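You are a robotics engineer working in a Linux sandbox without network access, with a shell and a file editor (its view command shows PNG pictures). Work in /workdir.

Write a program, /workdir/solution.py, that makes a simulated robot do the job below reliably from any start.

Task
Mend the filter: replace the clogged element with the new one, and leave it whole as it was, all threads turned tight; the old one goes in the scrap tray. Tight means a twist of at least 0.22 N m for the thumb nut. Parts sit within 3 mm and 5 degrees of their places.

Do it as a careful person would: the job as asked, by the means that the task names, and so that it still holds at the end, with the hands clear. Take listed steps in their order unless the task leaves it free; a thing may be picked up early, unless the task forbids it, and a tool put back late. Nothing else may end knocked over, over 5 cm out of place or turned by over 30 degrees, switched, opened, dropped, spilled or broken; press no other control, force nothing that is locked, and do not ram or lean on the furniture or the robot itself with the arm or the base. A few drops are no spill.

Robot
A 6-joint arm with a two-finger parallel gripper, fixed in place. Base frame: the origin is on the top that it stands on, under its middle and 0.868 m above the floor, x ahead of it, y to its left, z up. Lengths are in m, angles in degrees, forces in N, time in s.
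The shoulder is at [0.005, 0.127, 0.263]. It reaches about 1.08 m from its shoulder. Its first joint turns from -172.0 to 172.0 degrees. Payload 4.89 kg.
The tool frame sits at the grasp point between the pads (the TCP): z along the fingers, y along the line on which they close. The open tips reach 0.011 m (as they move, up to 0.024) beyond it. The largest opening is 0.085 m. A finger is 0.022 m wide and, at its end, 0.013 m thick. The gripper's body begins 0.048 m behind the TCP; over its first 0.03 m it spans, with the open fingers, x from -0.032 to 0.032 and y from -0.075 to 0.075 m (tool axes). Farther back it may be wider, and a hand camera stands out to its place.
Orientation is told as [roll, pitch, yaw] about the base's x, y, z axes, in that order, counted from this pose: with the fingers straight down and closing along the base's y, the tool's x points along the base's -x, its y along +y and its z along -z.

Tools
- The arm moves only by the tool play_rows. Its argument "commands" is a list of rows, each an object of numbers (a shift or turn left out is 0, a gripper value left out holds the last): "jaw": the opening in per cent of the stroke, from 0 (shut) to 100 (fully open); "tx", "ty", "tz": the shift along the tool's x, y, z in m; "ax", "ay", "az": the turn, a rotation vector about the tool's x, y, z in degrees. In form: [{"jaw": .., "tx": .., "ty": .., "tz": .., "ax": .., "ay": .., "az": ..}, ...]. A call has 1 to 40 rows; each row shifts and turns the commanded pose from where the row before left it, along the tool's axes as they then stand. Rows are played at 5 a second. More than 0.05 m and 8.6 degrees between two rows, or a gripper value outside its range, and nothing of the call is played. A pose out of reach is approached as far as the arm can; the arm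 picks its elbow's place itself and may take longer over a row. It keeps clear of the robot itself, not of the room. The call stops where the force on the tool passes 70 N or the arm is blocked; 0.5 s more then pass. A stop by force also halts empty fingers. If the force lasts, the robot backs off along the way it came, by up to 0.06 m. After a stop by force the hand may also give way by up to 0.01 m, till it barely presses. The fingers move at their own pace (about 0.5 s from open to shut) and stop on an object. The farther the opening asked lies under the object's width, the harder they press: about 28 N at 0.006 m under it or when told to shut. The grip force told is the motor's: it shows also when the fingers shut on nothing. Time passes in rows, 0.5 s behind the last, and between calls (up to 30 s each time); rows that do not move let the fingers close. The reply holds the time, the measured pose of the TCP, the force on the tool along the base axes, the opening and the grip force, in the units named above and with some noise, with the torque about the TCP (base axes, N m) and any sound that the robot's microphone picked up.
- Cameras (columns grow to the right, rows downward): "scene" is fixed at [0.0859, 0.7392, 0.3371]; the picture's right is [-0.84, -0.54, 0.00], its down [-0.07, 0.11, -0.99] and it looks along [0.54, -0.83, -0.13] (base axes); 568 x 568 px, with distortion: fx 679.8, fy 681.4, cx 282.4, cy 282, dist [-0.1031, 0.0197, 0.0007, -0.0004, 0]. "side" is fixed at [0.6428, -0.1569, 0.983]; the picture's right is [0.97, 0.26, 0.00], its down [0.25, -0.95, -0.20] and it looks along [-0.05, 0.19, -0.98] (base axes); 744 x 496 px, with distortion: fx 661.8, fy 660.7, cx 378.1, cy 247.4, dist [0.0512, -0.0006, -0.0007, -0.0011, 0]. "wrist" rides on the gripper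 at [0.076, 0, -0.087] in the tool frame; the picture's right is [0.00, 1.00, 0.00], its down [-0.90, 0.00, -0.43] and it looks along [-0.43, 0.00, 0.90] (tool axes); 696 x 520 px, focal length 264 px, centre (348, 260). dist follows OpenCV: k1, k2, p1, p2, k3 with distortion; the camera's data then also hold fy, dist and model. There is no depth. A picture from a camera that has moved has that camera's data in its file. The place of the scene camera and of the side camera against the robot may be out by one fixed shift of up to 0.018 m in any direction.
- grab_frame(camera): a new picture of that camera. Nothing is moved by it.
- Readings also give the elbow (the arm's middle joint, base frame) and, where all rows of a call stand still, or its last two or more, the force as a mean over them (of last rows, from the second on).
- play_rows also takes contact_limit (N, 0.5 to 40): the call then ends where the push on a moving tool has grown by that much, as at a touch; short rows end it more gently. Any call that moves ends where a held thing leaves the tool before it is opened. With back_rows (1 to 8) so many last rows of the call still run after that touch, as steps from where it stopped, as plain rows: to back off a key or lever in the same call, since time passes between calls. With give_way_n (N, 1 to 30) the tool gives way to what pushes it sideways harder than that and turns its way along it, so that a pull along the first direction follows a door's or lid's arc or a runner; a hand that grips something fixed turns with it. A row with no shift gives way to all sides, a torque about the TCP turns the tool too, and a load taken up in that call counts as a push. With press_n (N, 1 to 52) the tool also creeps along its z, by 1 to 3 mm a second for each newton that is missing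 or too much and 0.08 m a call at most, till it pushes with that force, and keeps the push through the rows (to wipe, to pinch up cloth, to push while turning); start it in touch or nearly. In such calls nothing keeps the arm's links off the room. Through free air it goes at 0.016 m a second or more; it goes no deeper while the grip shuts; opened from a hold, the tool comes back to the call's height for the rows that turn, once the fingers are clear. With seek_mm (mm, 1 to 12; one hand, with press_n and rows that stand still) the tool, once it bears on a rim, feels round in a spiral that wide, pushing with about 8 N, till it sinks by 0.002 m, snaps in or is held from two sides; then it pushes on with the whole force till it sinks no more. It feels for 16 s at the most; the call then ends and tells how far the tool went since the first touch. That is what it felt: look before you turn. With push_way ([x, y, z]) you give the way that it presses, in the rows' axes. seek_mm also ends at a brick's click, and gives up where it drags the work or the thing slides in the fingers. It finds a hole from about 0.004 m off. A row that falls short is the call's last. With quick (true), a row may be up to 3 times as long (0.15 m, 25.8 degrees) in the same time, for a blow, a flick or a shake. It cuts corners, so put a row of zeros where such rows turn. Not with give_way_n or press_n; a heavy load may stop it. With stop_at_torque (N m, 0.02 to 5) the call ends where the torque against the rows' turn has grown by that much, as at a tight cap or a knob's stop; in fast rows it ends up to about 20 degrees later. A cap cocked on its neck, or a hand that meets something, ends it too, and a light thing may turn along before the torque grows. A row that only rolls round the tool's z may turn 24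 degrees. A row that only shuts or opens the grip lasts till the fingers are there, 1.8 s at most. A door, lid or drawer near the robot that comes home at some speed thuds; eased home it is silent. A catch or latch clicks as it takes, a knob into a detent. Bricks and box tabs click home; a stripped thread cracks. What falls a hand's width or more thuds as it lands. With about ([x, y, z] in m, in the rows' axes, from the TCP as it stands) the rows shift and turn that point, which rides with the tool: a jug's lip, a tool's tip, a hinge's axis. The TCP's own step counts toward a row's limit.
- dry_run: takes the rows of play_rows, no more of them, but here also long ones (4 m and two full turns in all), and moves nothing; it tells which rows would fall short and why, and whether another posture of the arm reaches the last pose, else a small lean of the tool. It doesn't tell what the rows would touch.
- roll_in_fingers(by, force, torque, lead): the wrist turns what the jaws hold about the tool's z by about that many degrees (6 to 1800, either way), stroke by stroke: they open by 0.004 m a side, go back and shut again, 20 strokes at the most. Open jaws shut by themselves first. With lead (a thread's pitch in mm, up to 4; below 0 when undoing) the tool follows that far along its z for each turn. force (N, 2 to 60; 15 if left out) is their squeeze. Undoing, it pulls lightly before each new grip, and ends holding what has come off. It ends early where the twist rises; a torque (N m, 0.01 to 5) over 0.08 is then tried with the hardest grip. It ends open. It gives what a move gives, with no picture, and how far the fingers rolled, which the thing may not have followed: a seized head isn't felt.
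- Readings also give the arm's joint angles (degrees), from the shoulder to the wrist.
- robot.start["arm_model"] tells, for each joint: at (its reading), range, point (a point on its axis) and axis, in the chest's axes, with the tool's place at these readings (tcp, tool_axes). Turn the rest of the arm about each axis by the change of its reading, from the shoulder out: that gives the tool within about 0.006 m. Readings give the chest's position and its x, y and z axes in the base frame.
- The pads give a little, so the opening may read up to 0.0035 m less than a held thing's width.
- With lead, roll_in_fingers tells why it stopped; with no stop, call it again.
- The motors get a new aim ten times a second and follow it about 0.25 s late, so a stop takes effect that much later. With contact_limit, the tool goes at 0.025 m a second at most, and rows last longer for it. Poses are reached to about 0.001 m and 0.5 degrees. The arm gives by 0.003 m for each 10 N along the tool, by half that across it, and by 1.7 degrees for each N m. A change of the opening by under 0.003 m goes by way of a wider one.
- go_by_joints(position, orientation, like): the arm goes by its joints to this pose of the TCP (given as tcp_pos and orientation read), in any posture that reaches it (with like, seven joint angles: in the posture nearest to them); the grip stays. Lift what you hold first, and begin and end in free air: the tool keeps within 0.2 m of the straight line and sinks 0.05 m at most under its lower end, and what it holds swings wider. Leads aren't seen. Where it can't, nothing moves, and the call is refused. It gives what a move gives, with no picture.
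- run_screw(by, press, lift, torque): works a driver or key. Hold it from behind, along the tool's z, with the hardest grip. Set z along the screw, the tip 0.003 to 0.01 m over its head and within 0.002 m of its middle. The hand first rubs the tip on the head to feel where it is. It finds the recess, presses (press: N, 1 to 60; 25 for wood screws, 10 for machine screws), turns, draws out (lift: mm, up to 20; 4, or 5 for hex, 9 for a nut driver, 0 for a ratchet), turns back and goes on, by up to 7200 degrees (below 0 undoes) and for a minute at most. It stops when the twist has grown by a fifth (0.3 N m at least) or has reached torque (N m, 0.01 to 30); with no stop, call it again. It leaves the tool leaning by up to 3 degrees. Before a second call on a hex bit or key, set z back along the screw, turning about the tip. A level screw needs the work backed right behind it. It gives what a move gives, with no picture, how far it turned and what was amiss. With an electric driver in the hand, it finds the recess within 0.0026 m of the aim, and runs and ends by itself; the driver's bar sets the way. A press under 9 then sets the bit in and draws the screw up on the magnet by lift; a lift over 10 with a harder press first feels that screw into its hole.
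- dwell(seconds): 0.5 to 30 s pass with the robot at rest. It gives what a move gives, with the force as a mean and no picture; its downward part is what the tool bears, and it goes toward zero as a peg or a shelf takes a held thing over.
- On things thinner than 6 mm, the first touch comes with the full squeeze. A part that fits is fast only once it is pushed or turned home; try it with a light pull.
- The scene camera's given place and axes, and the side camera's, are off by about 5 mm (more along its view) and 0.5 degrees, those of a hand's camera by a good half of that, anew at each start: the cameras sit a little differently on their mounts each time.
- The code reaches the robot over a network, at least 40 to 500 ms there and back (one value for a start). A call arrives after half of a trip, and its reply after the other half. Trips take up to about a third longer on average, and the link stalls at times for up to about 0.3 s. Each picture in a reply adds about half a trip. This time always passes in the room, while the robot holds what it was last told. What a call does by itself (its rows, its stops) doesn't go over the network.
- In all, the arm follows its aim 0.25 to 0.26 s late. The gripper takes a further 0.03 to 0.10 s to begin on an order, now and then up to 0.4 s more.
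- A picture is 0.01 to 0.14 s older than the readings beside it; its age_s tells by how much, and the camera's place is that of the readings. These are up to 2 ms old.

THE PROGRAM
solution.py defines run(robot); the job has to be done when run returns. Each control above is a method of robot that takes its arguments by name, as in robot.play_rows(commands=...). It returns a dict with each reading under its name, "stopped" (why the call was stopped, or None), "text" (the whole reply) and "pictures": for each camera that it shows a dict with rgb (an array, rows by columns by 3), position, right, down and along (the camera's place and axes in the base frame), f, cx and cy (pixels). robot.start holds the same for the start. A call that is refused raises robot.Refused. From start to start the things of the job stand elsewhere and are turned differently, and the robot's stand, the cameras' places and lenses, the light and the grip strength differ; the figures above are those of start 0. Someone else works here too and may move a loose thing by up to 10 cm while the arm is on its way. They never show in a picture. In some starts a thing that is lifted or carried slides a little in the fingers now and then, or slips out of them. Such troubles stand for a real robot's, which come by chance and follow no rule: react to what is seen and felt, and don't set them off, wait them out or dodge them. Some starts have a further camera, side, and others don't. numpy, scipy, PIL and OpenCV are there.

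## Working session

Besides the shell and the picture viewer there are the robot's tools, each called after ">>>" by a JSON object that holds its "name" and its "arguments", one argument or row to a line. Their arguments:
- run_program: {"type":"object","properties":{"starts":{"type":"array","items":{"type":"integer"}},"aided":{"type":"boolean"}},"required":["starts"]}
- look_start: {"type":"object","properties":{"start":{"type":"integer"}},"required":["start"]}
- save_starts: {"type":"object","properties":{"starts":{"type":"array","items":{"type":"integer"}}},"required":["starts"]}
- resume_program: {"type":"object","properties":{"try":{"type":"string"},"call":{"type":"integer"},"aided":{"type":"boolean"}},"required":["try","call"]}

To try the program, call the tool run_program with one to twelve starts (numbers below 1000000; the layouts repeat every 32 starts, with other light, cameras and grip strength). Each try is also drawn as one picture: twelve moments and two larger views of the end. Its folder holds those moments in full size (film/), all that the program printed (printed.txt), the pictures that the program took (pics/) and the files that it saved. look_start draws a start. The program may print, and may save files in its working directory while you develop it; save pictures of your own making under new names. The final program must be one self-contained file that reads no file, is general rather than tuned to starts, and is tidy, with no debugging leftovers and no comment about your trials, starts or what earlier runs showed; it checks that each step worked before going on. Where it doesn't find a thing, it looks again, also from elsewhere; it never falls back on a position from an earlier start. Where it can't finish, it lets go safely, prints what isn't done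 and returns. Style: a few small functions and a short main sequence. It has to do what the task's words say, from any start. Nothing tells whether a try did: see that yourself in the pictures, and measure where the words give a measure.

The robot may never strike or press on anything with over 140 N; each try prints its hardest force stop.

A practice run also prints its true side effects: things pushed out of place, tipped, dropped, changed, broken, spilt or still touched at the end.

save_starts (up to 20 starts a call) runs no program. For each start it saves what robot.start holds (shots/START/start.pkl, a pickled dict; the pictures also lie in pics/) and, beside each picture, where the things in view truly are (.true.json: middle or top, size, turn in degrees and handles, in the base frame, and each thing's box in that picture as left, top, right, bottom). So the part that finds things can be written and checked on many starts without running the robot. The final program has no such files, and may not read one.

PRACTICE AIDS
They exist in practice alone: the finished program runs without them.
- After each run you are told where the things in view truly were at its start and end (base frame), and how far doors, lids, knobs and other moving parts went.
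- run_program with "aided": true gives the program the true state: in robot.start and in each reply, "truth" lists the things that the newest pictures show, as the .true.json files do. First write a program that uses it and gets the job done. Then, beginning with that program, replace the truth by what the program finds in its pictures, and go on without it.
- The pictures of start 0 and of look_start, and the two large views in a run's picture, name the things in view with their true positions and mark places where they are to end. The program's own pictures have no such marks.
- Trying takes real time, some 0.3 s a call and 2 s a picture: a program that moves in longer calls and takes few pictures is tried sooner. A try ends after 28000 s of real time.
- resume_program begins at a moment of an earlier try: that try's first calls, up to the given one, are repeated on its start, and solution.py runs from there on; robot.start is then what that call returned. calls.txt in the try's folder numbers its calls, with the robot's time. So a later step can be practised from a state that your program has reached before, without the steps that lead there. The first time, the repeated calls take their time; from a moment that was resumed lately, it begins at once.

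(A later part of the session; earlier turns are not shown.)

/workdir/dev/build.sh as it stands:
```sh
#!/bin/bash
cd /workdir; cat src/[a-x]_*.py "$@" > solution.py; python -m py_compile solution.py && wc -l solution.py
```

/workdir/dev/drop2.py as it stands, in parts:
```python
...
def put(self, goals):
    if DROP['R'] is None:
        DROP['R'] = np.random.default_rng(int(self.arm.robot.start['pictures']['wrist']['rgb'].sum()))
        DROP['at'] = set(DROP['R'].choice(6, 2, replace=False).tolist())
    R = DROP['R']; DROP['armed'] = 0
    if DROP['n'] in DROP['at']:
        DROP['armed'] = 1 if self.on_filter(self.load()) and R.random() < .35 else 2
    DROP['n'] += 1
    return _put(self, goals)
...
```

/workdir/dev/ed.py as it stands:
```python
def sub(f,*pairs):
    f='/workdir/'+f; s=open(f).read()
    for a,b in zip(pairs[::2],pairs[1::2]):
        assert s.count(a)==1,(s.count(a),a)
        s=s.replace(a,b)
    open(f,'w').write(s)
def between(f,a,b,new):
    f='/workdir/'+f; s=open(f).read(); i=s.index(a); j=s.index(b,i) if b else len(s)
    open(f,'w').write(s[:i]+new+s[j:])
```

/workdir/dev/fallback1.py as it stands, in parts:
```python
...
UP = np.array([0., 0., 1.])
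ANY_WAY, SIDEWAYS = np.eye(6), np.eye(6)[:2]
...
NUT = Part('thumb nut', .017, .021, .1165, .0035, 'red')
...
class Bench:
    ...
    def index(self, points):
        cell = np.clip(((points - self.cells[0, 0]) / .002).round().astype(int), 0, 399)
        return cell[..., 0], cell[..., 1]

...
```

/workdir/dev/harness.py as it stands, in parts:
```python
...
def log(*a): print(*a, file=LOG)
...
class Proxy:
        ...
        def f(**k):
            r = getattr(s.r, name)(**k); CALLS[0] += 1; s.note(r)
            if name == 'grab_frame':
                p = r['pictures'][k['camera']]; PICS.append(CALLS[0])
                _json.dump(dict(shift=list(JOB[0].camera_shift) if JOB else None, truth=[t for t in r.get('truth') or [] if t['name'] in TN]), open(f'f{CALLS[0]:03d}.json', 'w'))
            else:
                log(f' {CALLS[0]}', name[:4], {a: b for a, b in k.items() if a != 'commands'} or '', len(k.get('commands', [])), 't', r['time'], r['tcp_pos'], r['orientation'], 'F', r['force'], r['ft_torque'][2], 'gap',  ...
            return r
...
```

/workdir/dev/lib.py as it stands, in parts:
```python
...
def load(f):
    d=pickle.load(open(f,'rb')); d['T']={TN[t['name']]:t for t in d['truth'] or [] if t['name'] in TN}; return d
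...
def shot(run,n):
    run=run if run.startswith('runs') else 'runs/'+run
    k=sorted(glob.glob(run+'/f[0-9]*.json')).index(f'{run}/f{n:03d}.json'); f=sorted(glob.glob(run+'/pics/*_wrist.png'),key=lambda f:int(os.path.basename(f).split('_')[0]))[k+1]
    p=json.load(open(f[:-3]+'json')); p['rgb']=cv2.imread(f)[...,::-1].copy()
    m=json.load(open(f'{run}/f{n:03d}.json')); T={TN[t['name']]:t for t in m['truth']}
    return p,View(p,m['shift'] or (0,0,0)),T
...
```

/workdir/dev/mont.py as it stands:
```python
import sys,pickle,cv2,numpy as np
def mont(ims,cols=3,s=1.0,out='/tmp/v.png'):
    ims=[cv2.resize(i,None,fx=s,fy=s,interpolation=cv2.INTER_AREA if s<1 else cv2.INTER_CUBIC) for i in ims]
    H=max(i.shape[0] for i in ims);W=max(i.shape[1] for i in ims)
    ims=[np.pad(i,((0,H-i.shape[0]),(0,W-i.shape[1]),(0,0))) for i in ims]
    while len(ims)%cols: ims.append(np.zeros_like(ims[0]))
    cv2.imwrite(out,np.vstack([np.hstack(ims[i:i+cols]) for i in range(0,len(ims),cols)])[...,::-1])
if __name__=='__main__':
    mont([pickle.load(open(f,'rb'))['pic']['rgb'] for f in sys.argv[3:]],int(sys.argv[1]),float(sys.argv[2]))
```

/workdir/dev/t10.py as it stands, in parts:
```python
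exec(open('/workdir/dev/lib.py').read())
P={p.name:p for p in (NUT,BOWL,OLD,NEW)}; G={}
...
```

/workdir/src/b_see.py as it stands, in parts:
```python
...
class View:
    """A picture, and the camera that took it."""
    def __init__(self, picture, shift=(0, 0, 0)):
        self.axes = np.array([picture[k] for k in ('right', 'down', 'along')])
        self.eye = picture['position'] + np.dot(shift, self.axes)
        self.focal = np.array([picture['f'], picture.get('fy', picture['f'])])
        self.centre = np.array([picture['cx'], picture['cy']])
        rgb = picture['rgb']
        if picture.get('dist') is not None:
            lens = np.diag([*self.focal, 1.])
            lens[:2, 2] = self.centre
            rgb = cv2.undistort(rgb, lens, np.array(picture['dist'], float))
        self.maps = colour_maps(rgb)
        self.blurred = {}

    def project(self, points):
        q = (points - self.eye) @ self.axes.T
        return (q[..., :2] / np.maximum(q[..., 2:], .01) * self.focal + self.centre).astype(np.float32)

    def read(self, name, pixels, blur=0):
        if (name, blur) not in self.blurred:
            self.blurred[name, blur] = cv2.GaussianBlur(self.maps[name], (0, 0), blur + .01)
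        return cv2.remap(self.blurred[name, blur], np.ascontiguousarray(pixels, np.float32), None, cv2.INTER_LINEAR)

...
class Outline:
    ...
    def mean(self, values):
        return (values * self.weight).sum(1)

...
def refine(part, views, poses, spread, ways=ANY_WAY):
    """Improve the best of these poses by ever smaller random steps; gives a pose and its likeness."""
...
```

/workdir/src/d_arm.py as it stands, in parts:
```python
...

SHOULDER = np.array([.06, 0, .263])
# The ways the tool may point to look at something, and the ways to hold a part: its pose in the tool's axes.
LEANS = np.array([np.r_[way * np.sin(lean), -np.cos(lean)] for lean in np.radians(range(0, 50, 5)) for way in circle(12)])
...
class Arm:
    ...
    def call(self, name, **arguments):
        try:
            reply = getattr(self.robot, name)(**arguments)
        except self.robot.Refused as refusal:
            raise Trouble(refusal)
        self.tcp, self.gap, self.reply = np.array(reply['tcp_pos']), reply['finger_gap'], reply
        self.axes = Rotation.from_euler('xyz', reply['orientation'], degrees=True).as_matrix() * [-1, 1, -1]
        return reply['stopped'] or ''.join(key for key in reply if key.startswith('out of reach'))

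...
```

>>> {"name": "run_program", "arguments": {
  "starts": [148,149,151,152,154,155,156,157],
  "aided": true
}}

```text
start 148: the program crashed; ended at 13 s after 3 calls; force stops 0; side effects: none; picture: runs/025_start148/film.png
truly, at the start (base frame, m): element middle [0.321, -0.494, 0.027], turned -118.0 degrees; filter bowl middle [0.414, -0.435, 0.073], turned 135.0 degrees; thumb nut middle [0.414, -0.435, 0.116], turned 135.0 degrees; clogged element middle [0.414, -0.435, 0.067], turned 135.0 degrees; scrap tray top [0.537, -0.552, 0.004], turned 135.0 degrees
truly, at the end (base frame, m): element middle [0.321, -0.494, 0.027], turned -118.0 degrees; filter bowl middle [0.414, -0.435, 0.073], turned 135.0 degrees; thumb nut middle [0.414, -0.435, 0.116], turned 135.0 degrees; clogged element middle [0.414, -0.435, 0.067], turned 135.0 degrees; scrap tray top [0.537, -0.552, 0.004], turned 135.0 degrees; scrap tray middle [0.537, -0.552, 0.011], turned 135.0 degrees; sanding block middle [0.12, -0.445, 0.015], turned 139.0 degrees; chip brush middle [0.198, -0.587, 0.008], turned -135.0 degrees; outfeed tray middle [0.325, -0.679, 0.007], turned 135.0 degrees
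Traceback (most recent call last):
  File "solution.py", line 906, in run
    try: _run(Proxy(robot))
         ~~~~^^^^^^^^^^^^^^
  File "solution.py", line 841, in run
    job.attempts(*step)
    ~~~~~~~~~~~~^^^^^^^
  File "solution.py", line 793, in attempts
    if step(*arguments):
       ~~~~^^^^^^^^^^^^
  File "solution.py", line 892, in g
    try: r = f(self, *a, **k)
             ~^^^^^^^^^^^^^^^
  File "solution.py", line 574, in survey
    self.set_filter(self.find_filter())
                    ~~~~~~~~~~~~~~~~^^
  File "solution.py", line 892, in g
    try: r = f(self, *a, **k)
             ~^^^^^^^^^^^^^^^
  File "solution.py", line 552, in find_filter
    pose, score = spot_filter(self.picture())
                              ~~~~~~~~~~~~^^
  File "solution.py", line 521, in picture
    self.arm.call('grab_frame', camera='wrist')
    ~~~~~~~~~~~~~^^^^^^^^^^^^^^^^^^^^^^^^^^^^^^
  File "solution.py", line 356, in call
    self.tcp, self.gap, self.reply = np.array(reply['tcp_pos']), reply['finger_gap'], reply
                                              ~~~~~^^^^^^^^^^^
KeyError: 'tcp_pos'

start 149: the program crashed; ended at 11 s after 3 calls; force stops 0; side effects: none; picture: runs/025_start149/film.png
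truly, at the start (base frame, m): element middle [0.914, 0.07, 0.027], turned -57.0 degrees; filter bowl middle [0.8, 0.015, 0.073], turned 0.0 degrees; thumb nut middle [0.8, 0.015, 0.116], turned 0.0 degrees; clogged element middle [0.8, 0.015, 0.067], turned 0.0 degrees; scrap tray top [0.63, 0.01, 0.004], turned 0.0 degrees; scrap tray middle [0.63, 0.01, 0.011], turned 0.0 degrees
truly, at the end (base frame, m): element middle [0.914, 0.07, 0.027], turned -57.0 degrees; filter bowl middle [0.8, 0.015, 0.073], turned 0.0 degrees; thumb nut middle [0.8, 0.015, 0.116], turned 0.0 degrees; clogged element middle [0.8, 0.015, 0.067], turned 0.0 degrees; scrap tray top [0.63, 0.01, 0.004], turned 0.0 degrees; scrap tray middle [0.63, 0.01, 0.011], turned 0.0 degrees; engraved plate middle [0.615, 0.25, 0.008], turned 1.0 degrees; black plate middle [0.484, 0.25, 0.008], turned 0.0 degrees; outfeed tray middle [0.69, 0.25, 0.007], turned 0.0 degrees; black plate middle [0.41, 0.25, 0.008], turned -2.0 degrees; infeed tray middle [0.41, 0.25, 0.007], turned 0.0 degrees
Traceback (most recent call last):
  File "solution.py", line 906, in run
    try: _run(Proxy(robot))
         ~~~~^^^^^^^^^^^^^^
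  File "solution.py", line 841, in run
    job.attempts(*step)
    ~~~~~~~~~~~~^^^^^^^
  File "solution.py", line 793, in attempts
    if step(*arguments):
       ~~~~^^^^^^^^^^^^
  File "solution.py", line 892, in g
    try: r = f(self, *a, **k)
             ~^^^^^^^^^^^^^^^
  File "solution.py", line 574, in survey
    self.set_filter(self.find_filter())
                    ~~~~~~~~~~~~~~~~^^
  File "solution.py", line 892, in g
    try: r = f(self, *a, **k)
             ~^^^^^^^^^^^^^^^
  File "solution.py", line 552, in find_filter
    pose, score = spot_filter(self.picture())
                              ~~~~~~~~~~~~^^
  File "solution.py", line 521, in picture
    self.arm.call('grab_frame', camera='wrist')
    ~~~~~~~~~~~~~^^^^^^^^^^^^^^^^^^^^^^^^^^^^^^
  File "solution.py", line 356, in call
    self.tcp, self.gap, self.reply = np.array(reply['tcp_pos']), reply['finger_gap'], reply
                                              ~~~~~^^^^^^^^^^^
KeyError: 'tcp_pos'

start 151: the program crashed; ended at 15 s after 3 calls; force stops 0; side effects: none; picture: runs/025_start151/film.png
truly, at the start (base frame, m): element middle [0.59, 0.078, 0.027], turned -143.0 degrees; filter bowl middle [0.7, 0.085, 0.073], turned 180.0 degrees; thumb nut middle [0.7, 0.085, 0.116], turned 180.0 degrees; clogged element middle [0.7, 0.085, 0.067], turned 180.0 degrees; scrap tray top [0.87, 0.09, 0.004], turned 180.0 degrees
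truly, at the end (base frame, m): element middle [0.59, 0.078, 0.027], turned -143.0 degrees; filter bowl middle [0.7, 0.085, 0.073], turned 180.0 degrees; thumb nut middle [0.7, 0.085, 0.116], turned 180.0 degrees; clogged element middle [0.7, 0.085, 0.067], turned 180.0 degrees; scrap tray top [0.87, 0.09, 0.004], turned 180.0 degrees; sanding block middle [0.5, -0.13, 0.015], turned -176.0 degrees; chip brush middle [0.655, -0.175, 0.008], turned -90.0 degrees; gauge lift lever middle [0.492, -0.322, 0.148], turned to -0.0 degrees (shut 0.0, open 50.0); sponge middle [0.34, -0.13, 0.016]
truly, parts that move: gauge lift lever turns from 0 (shut) to 50 (open) degrees: -0 at the start, -0 to -0 on the way, -0 at the end
Traceback (most recent call last):
  File "solution.py", line 906, in run
    try: _run(Proxy(robot))
         ~~~~^^^^^^^^^^^^^^
  File "solution.py", line 841, in run
    job.attempts(*step)
    ~~~~~~~~~~~~^^^^^^^
  File "solution.py", line 793, in attempts
    if step(*arguments):
       ~~~~^^^^^^^^^^^^
  File "solution.py", line 892, in g
    try: r = f(self, *a, **k)
             ~^^^^^^^^^^^^^^^
  File "solution.py", line 574, in survey
    self.set_filter(self.find_filter())
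                    ~~~~~~~~~~~~~~~~^^
  File "solution.py", line 892, in g
    try: r = f(self, *a, **k)
             ~^^^^^^^^^^^^^^^
  File "solution.py", line 552, in find_filter
    pose, score = spot_filter(self.picture())
                              ~~~~~~~~~~~~^^
  File "solution.py", line 521, in picture
    self.arm.call('grab_frame', camera='wrist')
    ~~~~~~~~~~~~~^^^^^^^^^^^^^^^^^^^^^^^^^^^^^^
  File "solution.py", line 356, in call
    self.tcp, self.gap, self.reply = np.array(reply['tcp_pos']), reply['finger_gap'], reply
                                              ~~~~~^^^^^^^^^^^
KeyError: 'tcp_pos'

start 152: the program crashed; ended at 13 s after 3 calls; force stops 0; side effects: none; picture: runs/025_start152/film.png
truly, at the start (base frame, m): element middle [0.439, -0.049, 0.027], turned -46.0 degrees; filter bowl middle [0.6, -0.015, 0.073], turned -180.0 degrees; thumb nut middle [0.6, -0.015, 0.116], turned -180.0 degrees; clogged element middle [0.6, -0.015, 0.067], turned -180.0 degrees; scrap tray top [0.77, -0.01, 0.004], turned -180.0 degrees; sanding block middle [0.4, -0.23, 0.015], turned -176.0 degrees; chip brush middle [0.555, -0.275, 0.008], turned -90.0 degrees; gauge lift lever middle [0.392, -0.421, 0.148], turned to -0.0 degrees (shut 0.0, open 50.0); outfeed tray middle [0.71, -0.25, 0.007], turned 180.0 degrees; gauge plunger middle [0.44, -0.44, 0.069], slid to -0.0 (shut 0.0, open 0.026); scrap tray middle [0.77, -0.01, 0.011], turned -180.0 degrees; engraved plate middle [0.785, -0.25, 0.008], turned -179.0 degrees; sponge middle [0.24, -0.23, 0.016]
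truly, at the end (base frame, m): element middle [0.439, -0.049, 0.027], turned -46.0 degrees; filter bowl middle [0.6, -0.015, 0.073], turned -180.0 degrees; thumb nut middle [0.6, -0.015, 0.116], turned -180.0 degrees; clogged element middle [0.6, -0.015, 0.067], turned -180.0 degrees; scrap tray top [0.77, -0.01, 0.004], turned -180.0 degrees; scrap tray middle [0.77, -0.01, 0.011], turned -180.0 degrees; sanding block middle [0.4, -0.23, 0.015], turned -176.0 degrees; chip brush middle [0.555, -0.275, 0.008], turned -90.0 degrees; outfeed tray middle [0.71, -0.25, 0.007], turned 180.0 degrees
truly, parts that move: gauge lift lever turns from 0 (shut) to 50 (open) degrees: -0 at the start, -0 to -0 on the way, -0 at the end; gauge plunger slides from 0 (shut) to 26 (open) mm: -0 at the start, -0 to -0 on the way, -0 at the end
Traceback (most recent call last):
  File "solution.py", line 906, in run
    try: _run(Proxy(robot))
         ~~~~^^^^^^^^^^^^^^
  File "solution.py", line 841, in run
    job.attempts(*step)
    ~~~~~~~~~~~~^^^^^^^
  File "solution.py", line 793, in attempts
    if step(*arguments):
       ~~~~^^^^^^^^^^^^
  File "solution.py", line 892, in g
    try: r = f(self, *a, **k)
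             ~^^^^^^^^^^^^^^^
  File "solution.py", line 574, in survey
    self.set_filter(self.find_filter())
                    ~~~~~~~~~~~~~~~~^^
  File "solution.py", line 892, in g
    try: r = f(self, *a, **k)
             ~^^^^^^^^^^^^^^^
  File "solution.py", line 552, in find_filter
    pose, score = spot_filter(self.picture())
                              ~~~~~~~~~~~~^^
  File "solution.py", line 521, in picture
    self.arm.call('grab_frame', camera='wrist')
    ~~~~~~~~~~~~~^^^^^^^^^^^^^^^^^^^^^^^^^^^^^^
  File "solution.py", line 356, in call
    self.tcp, self.gap, self.reply = np.array(reply['tcp_pos']), reply['finger_gap'], reply
                                              ~~~~~^^^^^^^^^^^
KeyError: 'tcp_pos'

start 154: the program crashed; ended at 15 s after 3 calls; force stops 0; side effects: none; picture: runs/025_start154/film.png
truly, at the start (base frame, m): element middle [0.359, -0.481, 0.027], turned -46.0 degrees; filter bowl middle [0.484, -0.506, 0.073], turned 135.0 degrees; thumb nut middle [0.484, -0.506, 0.116], turned 135.0 degrees; clogged element middle [0.484, -0.506, 0.067], turned 135.0 degrees; scrap tray top [0.608, -0.622, 0.004], turned 135.0 degrees
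truly, at the end (base frame, m): element middle [0.359, -0.481, 0.027], turned -46.0 degrees; filter bowl middle [0.484, -0.506, 0.073], turned 135.0 degrees; thumb nut middle [0.484, -0.506, 0.116], turned 135.0 degrees; clogged element middle [0.484, -0.506, 0.067], turned 135.0 degrees; scrap tray top [0.608, -0.622, 0.004], turned 135.0 degrees; sanding block middle [0.191, -0.516, 0.015], turned 139.0 degrees
Traceback (most recent call last):
  File "solution.py", line 906, in run
    try: _run(Proxy(robot))
         ~~~~^^^^^^^^^^^^^^
  File "solution.py", line 841, in run
    job.attempts(*step)
    ~~~~~~~~~~~~^^^^^^^
  File "solution.py", line 793, in attempts
    if step(*arguments):
       ~~~~^^^^^^^^^^^^
  File "solution.py", line 892, in g
    try: r = f(self, *a, **k)
             ~^^^^^^^^^^^^^^^
  File "solution.py", line 574, in survey
    self.set_filter(self.find_filter())
                    ~~~~~~~~~~~~~~~~^^
  File "solution.py", line 892, in g
    try: r = f(self, *a, **k)
             ~^^^^^^^^^^^^^^^
  File "solution.py", line 552, in find_filter
    pose, score = spot_filter(self.picture())
                              ~~~~~~~~~~~~^^
  File "solution.py", line 521, in picture
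    self.arm.call('grab_frame', camera='wrist')
    ~~~~~~~~~~~~~^^^^^^^^^^^^^^^^^^^^^^^^^^^^^^
  File "solution.py", line 356, in call
    self.tcp, self.gap, self.reply = np.array(reply['tcp_pos']), reply['finger_gap'], reply
                                              ~~~~~^^^^^^^^^^^
KeyError: 'tcp_pos'

start 155: the program crashed; ended at 14 s after 3 calls; force stops 0; side effects: none; picture: runs/025_start155/film.png
truly, at the start (base frame, m): element middle [0.305, -0.341, 0.027], turned -53.0 degrees; filter bowl middle [0.414, -0.435, 0.073], turned 135.0 degrees; thumb nut middle [0.414, -0.435, 0.116], turned 135.0 degrees; clogged element middle [0.414, -0.435, 0.067], turned 135.0 degrees; scrap tray top [0.537, -0.552, 0.004], turned 135.0 degrees
truly, at the end (base frame, m): element middle [0.305, -0.341, 0.027], turned -53.0 degrees; filter bowl middle [0.414, -0.435, 0.073], turned 135.0 degrees; thumb nut middle [0.414, -0.435, 0.116], turned 135.0 degrees; clogged element middle [0.414, -0.435, 0.067], turned 135.0 degrees; scrap tray top [0.537, -0.552, 0.004], turned 135.0 degrees; scrap tray middle [0.537, -0.552, 0.011], turned 135.0 degrees; sanding block middle [0.12, -0.445, 0.015], turned 139.0 degrees; chip brush middle [0.198, -0.587, 0.008], turned -135.0 degrees; outfeed tray middle [0.325, -0.679, 0.007], turned 135.0 degrees
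Traceback (most recent call last):
  File "solution.py", line 906, in run
    try: _run(Proxy(robot))
         ~~~~^^^^^^^^^^^^^^
  File "solution.py", line 841, in run
    job.attempts(*step)
    ~~~~~~~~~~~~^^^^^^^
  File "solution.py", line 793, in attempts
    if step(*arguments):
       ~~~~^^^^^^^^^^^^
  File "solution.py", line 892, in g
    try: r = f(self, *a, **k)
             ~^^^^^^^^^^^^^^^
  File "solution.py", line 574, in survey
    self.set_filter(self.find_filter())
                    ~~~~~~~~~~~~~~~~^^
  File "solution.py", line 892, in g
    try: r = f(self, *a, **k)
             ~^^^^^^^^^^^^^^^
  File "solution.py", line 552, in find_filter
    pose, score = spot_filter(self.picture())
                              ~~~~~~~~~~~~^^
  File "solution.py", line 521, in picture
    self.arm.call('grab_frame', camera='wrist')
    ~~~~~~~~~~~~~^^^^^^^^^^^^^^^^^^^^^^^^^^^^^^
  File "solution.py", line 356, in call
    self.tcp, self.gap, self.reply = np.array(reply['tcp_pos']), reply['finger_gap'], reply
                                              ~~~~~^^^^^^^^^^^
KeyError: 'tcp_pos'

start 156: the program crashed; ended at 14 s after 3 calls; force stops 0; side effects: none; picture: runs/025_start156/film.png
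truly, at the start (base frame, m): element middle [0.05, 0.567, 0.027], turned -26.0 degrees; filter bowl middle [0.015, 0.7, 0.073], turned -90.0 degrees; thumb nut middle [0.015, 0.7, 0.116], turned -90.0 degrees; clogged element middle [0.015, 0.7, 0.067], turned -90.0 degrees; scrap tray top [0.01, 0.87, 0.004], turned -90.0 degrees; gauge lift lever middle [0.421, 0.492, 0.148], turned to -0.0 degrees (shut 0.0, open 50.0); gauge plunger middle [0.44, 0.54, 0.069], slid to -0.0 (shut 0.0, open 0.026); sanding block middle [0.23, 0.5, 0.015], turned -86.0 degrees; sponge middle [0.23, 0.34, 0.016]; chip brush middle [0.275, 0.655, 0.008], turned 0.0 degrees; bench scale tare button middle [0.374, 0.265, 0.019], slid to -0.0 (shut 0.0, open 0.002); bench scale middle [0.46, 0.32, 0.009], turned -90.0 degrees; engraving bit middle [0.46, 0.754, 0.032], turned -90.0 degrees
truly, at the end (base frame, m): element middle [0.05, 0.567, 0.027], turned -26.0 degrees; filter bowl middle [0.015, 0.7, 0.073], turned -90.0 degrees; thumb nut middle [0.015, 0.7, 0.116], turned -90.0 degrees; clogged element middle [0.015, 0.7, 0.067], turned -90.0 degrees; scrap tray top [0.01, 0.87, 0.004], turned -90.0 degrees; sanding block middle [0.23, 0.5, 0.015], turned -86.0 degrees; sponge middle [0.23, 0.34, 0.016]; gauge lift lever middle [0.421, 0.492, 0.148], turned to -0.0 degrees (shut 0.0, open 50.0); chip brush middle [0.275, 0.655, 0.008], turned 0.0 degrees
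truly, parts that move: gauge lift lever turns from 0 (shut) to 50 (open) degrees: -0 at the start, -0 to -0 on the way, -0 at the end; gauge plunger slides from 0 (shut) to 26 (open) mm: -0 at the start, -0 to -0 on the way, -0 at the end; bench scale tare button slides from 0 (shut) to 2 (open) mm: -0 at the start, -0 to -0 on the way, -0 at the end
Traceback (most recent call last):
  File "solution.py", line 906, in run
    try: _run(Proxy(robot))
         ~~~~^^^^^^^^^^^^^^
  File "solution.py", line 841, in run
    job.attempts(*step)
    ~~~~~~~~~~~~^^^^^^^
  File "solution.py", line 793, in attempts
    if step(*arguments):
       ~~~~^^^^^^^^^^^^
  File "solution.py", line 892, in g
    try: r = f(self, *a, **k)
             ~^^^^^^^^^^^^^^^
  File "solution.py", line 574, in survey
    self.set_filter(self.find_filter())
                    ~~~~~~~~~~~~~~~~^^
  File "solution.py", line 892, in g
    try: r = f(self, *a, **k)
             ~^^^^^^^^^^^^^^^
  File "solution.py", line 552, in find_filter
    pose, score = spot_filter(self.picture())
                              ~~~~~~~~~~~~^^
  File "solution.py", line 521, in picture
    self.arm.call('grab_frame', camera='wrist')
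    ~~~~~~~~~~~~~^^^^^^^^^^^^^^^^^^^^^^^^^^^^^^
  File "solution.py", line 356, in call
    self.tcp, self.gap, self.reply = np.array(reply['tcp_pos']), reply['finger_gap'], reply
                                              ~~~~~^^^^^^^^^^^
KeyError: 'tcp_pos'

start 157: the program crashed; ended at 15 s after 3 calls; force stops 0; side effects: none; picture: runs/025_start157/film.png
truly, at the start (base frame, m): element middle [0.93, 0.132, 0.027], turned -174.0 degrees; filter bowl middle [0.8, 0.015, 0.073], turned 0.0 degrees; thumb nut middle [0.8, 0.015, 0.116], turned 0.0 degrees; clogged element middle [0.8, 0.015, 0.067], turned 0.0 degrees; scrap tray top [0.63, 0.01, 0.004], turned 0.0 degrees; black plate middle [0.484, 0.25, 0.008], turned 0.0 degrees; engraved plate middle [0.615, 0.25, 0.008], turned 1.0 degrees; black plate middle [0.41, 0.25, 0.008], turned -2.0 degrees; infeed tray middle [0.41, 0.25, 0.007], turned 0.0 degrees; scrap tray middle [0.63, 0.01, 0.011], turned 0.0 degrees
truly, at the end (base frame, m): element middle [0.93, 0.132, 0.027], turned -174.0 degrees; filter bowl middle [0.8, 0.015, 0.073], turned 0.0 degrees; thumb nut middle [0.8, 0.015, 0.116], turned 0.0 degrees; clogged element middle [0.8, 0.015, 0.067], turned 0.0 degrees; scrap tray top [0.63, 0.01, 0.004], turned 0.0 degrees; scrap tray middle [0.63, 0.01, 0.011], turned 0.0 degrees; engraved plate middle [0.615, 0.25, 0.008], turned 1.0 degrees; black plate middle [0.484, 0.25, 0.008], turned 0.0 degrees; outfeed tray middle [0.69, 0.25, 0.007], turned 0.0 degrees; black plate middle [0.41, 0.25, 0.008], turned -2.0 degrees; infeed tray middle [0.41, 0.25, 0.007], turned 0.0 degrees
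Traceback (most recent call last):
  File "solution.py", line 906, in run
    try: _run(Proxy(robot))
         ~~~~^^^^^^^^^^^^^^
  File "solution.py", line 841, in run
    job.attempts(*step)
    ~~~~~~~~~~~~^^^^^^^
  File "solution.py", line 793, in attempts
    if step(*arguments):
       ~~~~^^^^^^^^^^^^
  File "solution.py", line 892, in g
    try: r = f(self, *a, **k)
             ~^^^^^^^^^^^^^^^
  File "solution.py", line 574, in survey
    self.set_filter(self.find_filter())
                    ~~~~~~~~~~~~~~~~^^
  File "solution.py", line 892, in g
    try: r = f(self, *a, **k)
             ~^^^^^^^^^^^^^^^
  File "solution.py", line 552, in find_filter
    pose, score = spot_filter(self.picture())
                              ~~~~~~~~~~~~^^
  File "solution.py", line 521, in picture
    self.arm.call('grab_frame', camera='wrist')
    ~~~~~~~~~~~~~^^^^^^^^^^^^^^^^^^^^^^^^^^^^^^
  File "solution.py", line 356, in call
    self.tcp, self.gap, self.reply = np.array(reply['tcp_pos']), reply['finger_gap'], reply
                                              ~~~~~^^^^^^^^^^^
KeyError: 'tcp_pos'
```

```bash
cd /workdir; cat > /tmp/a.py <<'E'
exec(open('/workdir/dev/lib.py').read())
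def mount(tcp,ori,p):
    A=Rotation.from_euler('xyz',ori,degrees=True).as_matrix()*[-1,1,-1]
    C=np.array([p[k] for k in ('right','down','along')]); return np.r_[(np.array(p['position'])-tcp)@A*1000,(C@A)[2]*57.3,(C@A)[0]*57.3]
M=[]
for s in range(12):
    d=pickle.load(open(f'shots/{s}/start.pkl','rb')); M.append(mount(np.array(d['tcp_pos']),d['orientation'],d['pictures']['wrist']))
print('starts',np.round(np.mean(M,0),2),np.round(np.std(M,0),2))
for run in ('023_start140','023_start144'):
    L={int(l.split()[0]):l for l in open(f'runs/{run}/log.txt') if l[0]==' '}; M=[]
    for n in sorted(int(f[-8:-5]) for f in glob.glob('runs/'+run+'/f[0-9]*.json')):
        if n-1 not in L: continue
        m=re.search(r' t [\d.]+ (\[.*?\]) (\[.*?\])',L[n-1]); k=sorted(glob.glob('runs/'+run+'/f[0-9]*.json')).index(f'runs/{run}/f{n:03d}.json')
        p=json.load(open(sorted(glob.glob('runs/'+run+'/pics/*_wrist.json'))[k+1])); M.append(mount(np.array(eval(m[1])),eval(m[2]),p))
    print(run,len(M),np.round(np.mean(M,0),2),np.round(np.std(M,0),2))
E
python /tmp/a.py
```

```text
starts [ 7.581e+01 -3.400e-01 -8.759e+01 -2.465e+01  2.000e-02  5.173e+01
  3.000e-02  5.730e+01 -0.000e+00] [0.63 0.91 0.76 0.08 0.06 0.04 0.08 0.   0.06]
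023_start140 44 [ 7.632e+01 -3.500e-01 -8.774e+01 -2.466e+01 -0.000e+00  5.172e+01
  2.000e-02  5.730e+01  1.000e-02] [0.8  0.88 0.72 0.08 0.08 0.04 0.07 0.   0.08]
023_start144 44 [ 7.638e+01 -2.100e-01 -8.762e+01 -2.467e+01 -1.000e-02  5.172e+01
 -1.000e-02  5.730e+01  0.000e+00] [0.81 0.94 0.85 0.09 0.11 0.04 0.1  0.   0.1 ]
```

```bash
cd /workdir; cat > /tmp/a.py <<'E'
exec(open('/workdir/dev/lib.py').read())
for run in ('023_start140','023_start144','023_start147','023_start139'):
    L={int(l.split()[0]):l for l in open(f'runs/{run}/log.txt') if l[0]==' '}; M=[]
    for n in sorted(int(f[-8:-5]) for f in glob.glob('runs/'+run+'/f[0-9]*.json')):
        if n-1 not in L: continue
        p,v,T=shot(run,n)
        if NUT not in T or T[NUT]['tilt']>2: continue
        c=np.array(T[NUT]['centre'])
        if not .18<np.linalg.norm(v.eye-c)<.3: continue
        m=re.search(r' t [\d.]+ (\[.*?\]) (\[.*?\])',L[n-1]); A=Rotation.from_euler('xyz',eval(m[2]),degrees=True).as_matrix()*[-1,1,-1]
        d=np.array(eval(m[1]))+A@[.0763,0,-.0876]-p['position']
        q,s=refine(NUT,[v],np.r_[c,UP],.004,SIDEWAYS)
        if s<.7: continue
        e=[(v.project(q[:3])-v.project(c-w*d)) for w in (0,.5,1)]; M.append(np.ravel(e))
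    print(run,len(M),np.round(np.std(M,0),2))
E
OMP_NUM_THREADS=1 python /tmp/a.py
```

```text
023_start140 28 [1.32 1.29 1.29 1.2  1.47 1.25]
023_start144 26 [1.05 1.35 0.9  1.16 0.98 1.15]
023_start147 41 [0.96 1.04 1.09 0.82 1.52 0.96]
023_start139 26 [1.04 0.8  1.26 0.87 1.64 1.56]
```

```bash
cd /workdir; cat > /tmp/e.py <<'E'
import sys; sys.path.insert(0,'dev')
from ed import *
sub('src/e_job.py',"""        self.arm.call('grab_frame', camera='wrist')
        return View(self.arm.reply['pictures']['wrist'], self.camera_shift)
""","""        picture = self.arm.robot.grab_frame(camera='wrist')['pictures']['wrist']
        if self.held:  # what is held rides with the camera, so keep the two in step whatever the readings' noise
            picture = dict(picture, position=self.arm.tcp + self.arm.axes @ CAMERA)
        return View(picture, self.camera_shift)
""")
sub('src/d_arm.py',"SHOULDER = np.array([.06, 0, .263])\n","SHOULDER, CAMERA = np.array([.06, 0, .263]), np.array([.076, 0, -.087])\n")
E
python /tmp/e.py; dev/build.sh dev/harness.py dev/drop2.py
```

```text
935 solution.py
```

>>> {"name": "run_program", "arguments": {
  "starts": [148,149],
  "aided": true
}}

```text
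start 148: the program ran to its end; ended at 975 s after 257 calls; force stops 0; side effects: none; picture: runs/026_start148/film.png
truly, at the start (base frame, m): element middle [0.321, -0.494, 0.027], turned -118.0 degrees; filter bowl middle [0.414, -0.435, 0.073], turned 135.0 degrees; thumb nut middle [0.414, -0.435, 0.116], turned 135.0 degrees; clogged element middle [0.414, -0.435, 0.067], turned 135.0 degrees; scrap tray top [0.537, -0.552, 0.004], turned 135.0 degrees
truly, at the end (base frame, m): element middle [0.413, -0.434, 0.067], turned -43.0 degrees; filter bowl middle [0.414, -0.435, 0.073], turned 136.0 degrees; thumb nut middle [0.414, -0.435, 0.116], turned 100.0 degrees; clogged element middle [0.529, -0.549, 0.031], turned 135.0 degrees; scrap tray top [0.537, -0.552, 0.004], turned 135.0 degrees; scrap tray middle [0.537, -0.552, 0.011], turned 135.0 degrees; engraved plate middle [0.378, -0.732, 0.008], turned 136.0 degrees; outfeed tray middle [0.325, -0.679, 0.007], turned 135.0 degrees; black plate middle [0.471, -0.824, 0.008], turned 135.0 degrees; chip brush middle [0.198, -0.587, 0.008], turned -135.0 degrees; black plate middle [0.523, -0.877, 0.008], turned 133.0 degrees; infeed tray middle [0.523, -0.877, 0.007], turned 135.0 degrees; top tool cabinet drawer middle [0.406, -0.464, -0.169], slid to 0.0 (shut 0.0, open 0.375); black plate middle [0.576, -0.93, 0.008], turned 136.0 degrees; sanding block middle [0.12, -0.445, 0.015], turned 139.0 degrees; engraving bit middle [0.182, -0.833, 0.032], turned 135.0 degrees
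truly, parts that move: top tool cabinet drawer slides from 0 (shut) to 375 (open) mm: 0 at the start, 0 to 0 on the way, 0 at the end; second tool cabinet drawer slides from 0 (shut) to 375 (open) mm: 0 at the start, 0 to 0 on the way, 0 at the end; gauge lift lever turns from 0 (shut) to 50 (open) degrees: -0 at the start, -0 to -0 on the way, -0 at the end; gauge plunger slides from 0 (shut) to 26 (open) mm: -0 at the start, -0 to -0 on the way, -0 at the end; bench scale tare button slides from 0 (shut) to 2 (open) mm: -0 at the start, -0 to -0 on the way, -0 at the end; third tool cabinet drawer slides from 0 (shut) to 375 (open) mm: 0 at the start, 0 to 0 on the way, 0 at the end
Trying again: the held thing left the tool
Trying again: the held thing left the tool
The filter is mended.

start 149: the program ran to its end; ended at 834 s after 207 calls; force stops 0; side effects: none; picture: runs/026_start149/film.png
truly, at the start (base frame, m): element middle [0.914, 0.07, 0.027], turned -57.0 degrees; filter bowl middle [0.8, 0.015, 0.073], turned 0.0 degrees; thumb nut middle [0.8, 0.015, 0.116], turned 0.0 degrees; clogged element middle [0.8, 0.015, 0.067], turned 0.0 degrees; scrap tray top [0.63, 0.01, 0.004], turned 0.0 degrees; scrap tray middle [0.63, 0.01, 0.011], turned 0.0 degrees
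truly, at the end (base frame, m): element middle [0.8, 0.015, 0.067], turned -75.0 degrees; filter bowl middle [0.8, 0.016, 0.073], turned 3.0 degrees; thumb nut middle [0.8, 0.015, 0.116], turned -32.0 degrees; clogged element middle [0.633, 0.01, 0.031], turned 0.0 degrees; scrap tray top [0.63, 0.01, 0.004], turned 0.0 degrees; scrap tray middle [0.63, 0.01, 0.011], turned 0.0 degrees; engraved plate middle [0.615, 0.25, 0.008], turned 1.0 degrees; outfeed tray middle [0.69, 0.25, 0.007], turned 0.0 degrees; black plate middle [0.484, 0.25, 0.008], turned 0.0 degrees; top tool cabinet drawer middle [0.785, 0.041, -0.169], slid to 0.0 (shut 0.0, open 0.375); black plate middle [0.41, 0.25, 0.008], turned -2.0 degrees; infeed tray middle [0.41, 0.25, 0.007], turned 0.0 degrees; chip brush middle [0.845, 0.275, 0.008], turned 90.0 degrees; black plate middle [0.335, 0.25, 0.008], turned 1.0 degrees
truly, parts that move: top tool cabinet drawer slides from 0 (shut) to 375 (open) mm: 0 at the start, 0 to 0 on the way, 0 at the end; gauge plunger slides from 0 (shut) to 26 (open) mm: -0 at the start, -0 to -0 on the way, -0 at the end
Trying again: the held thing left the tool
Trying again: the held thing left the tool
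The filter is mended.
```

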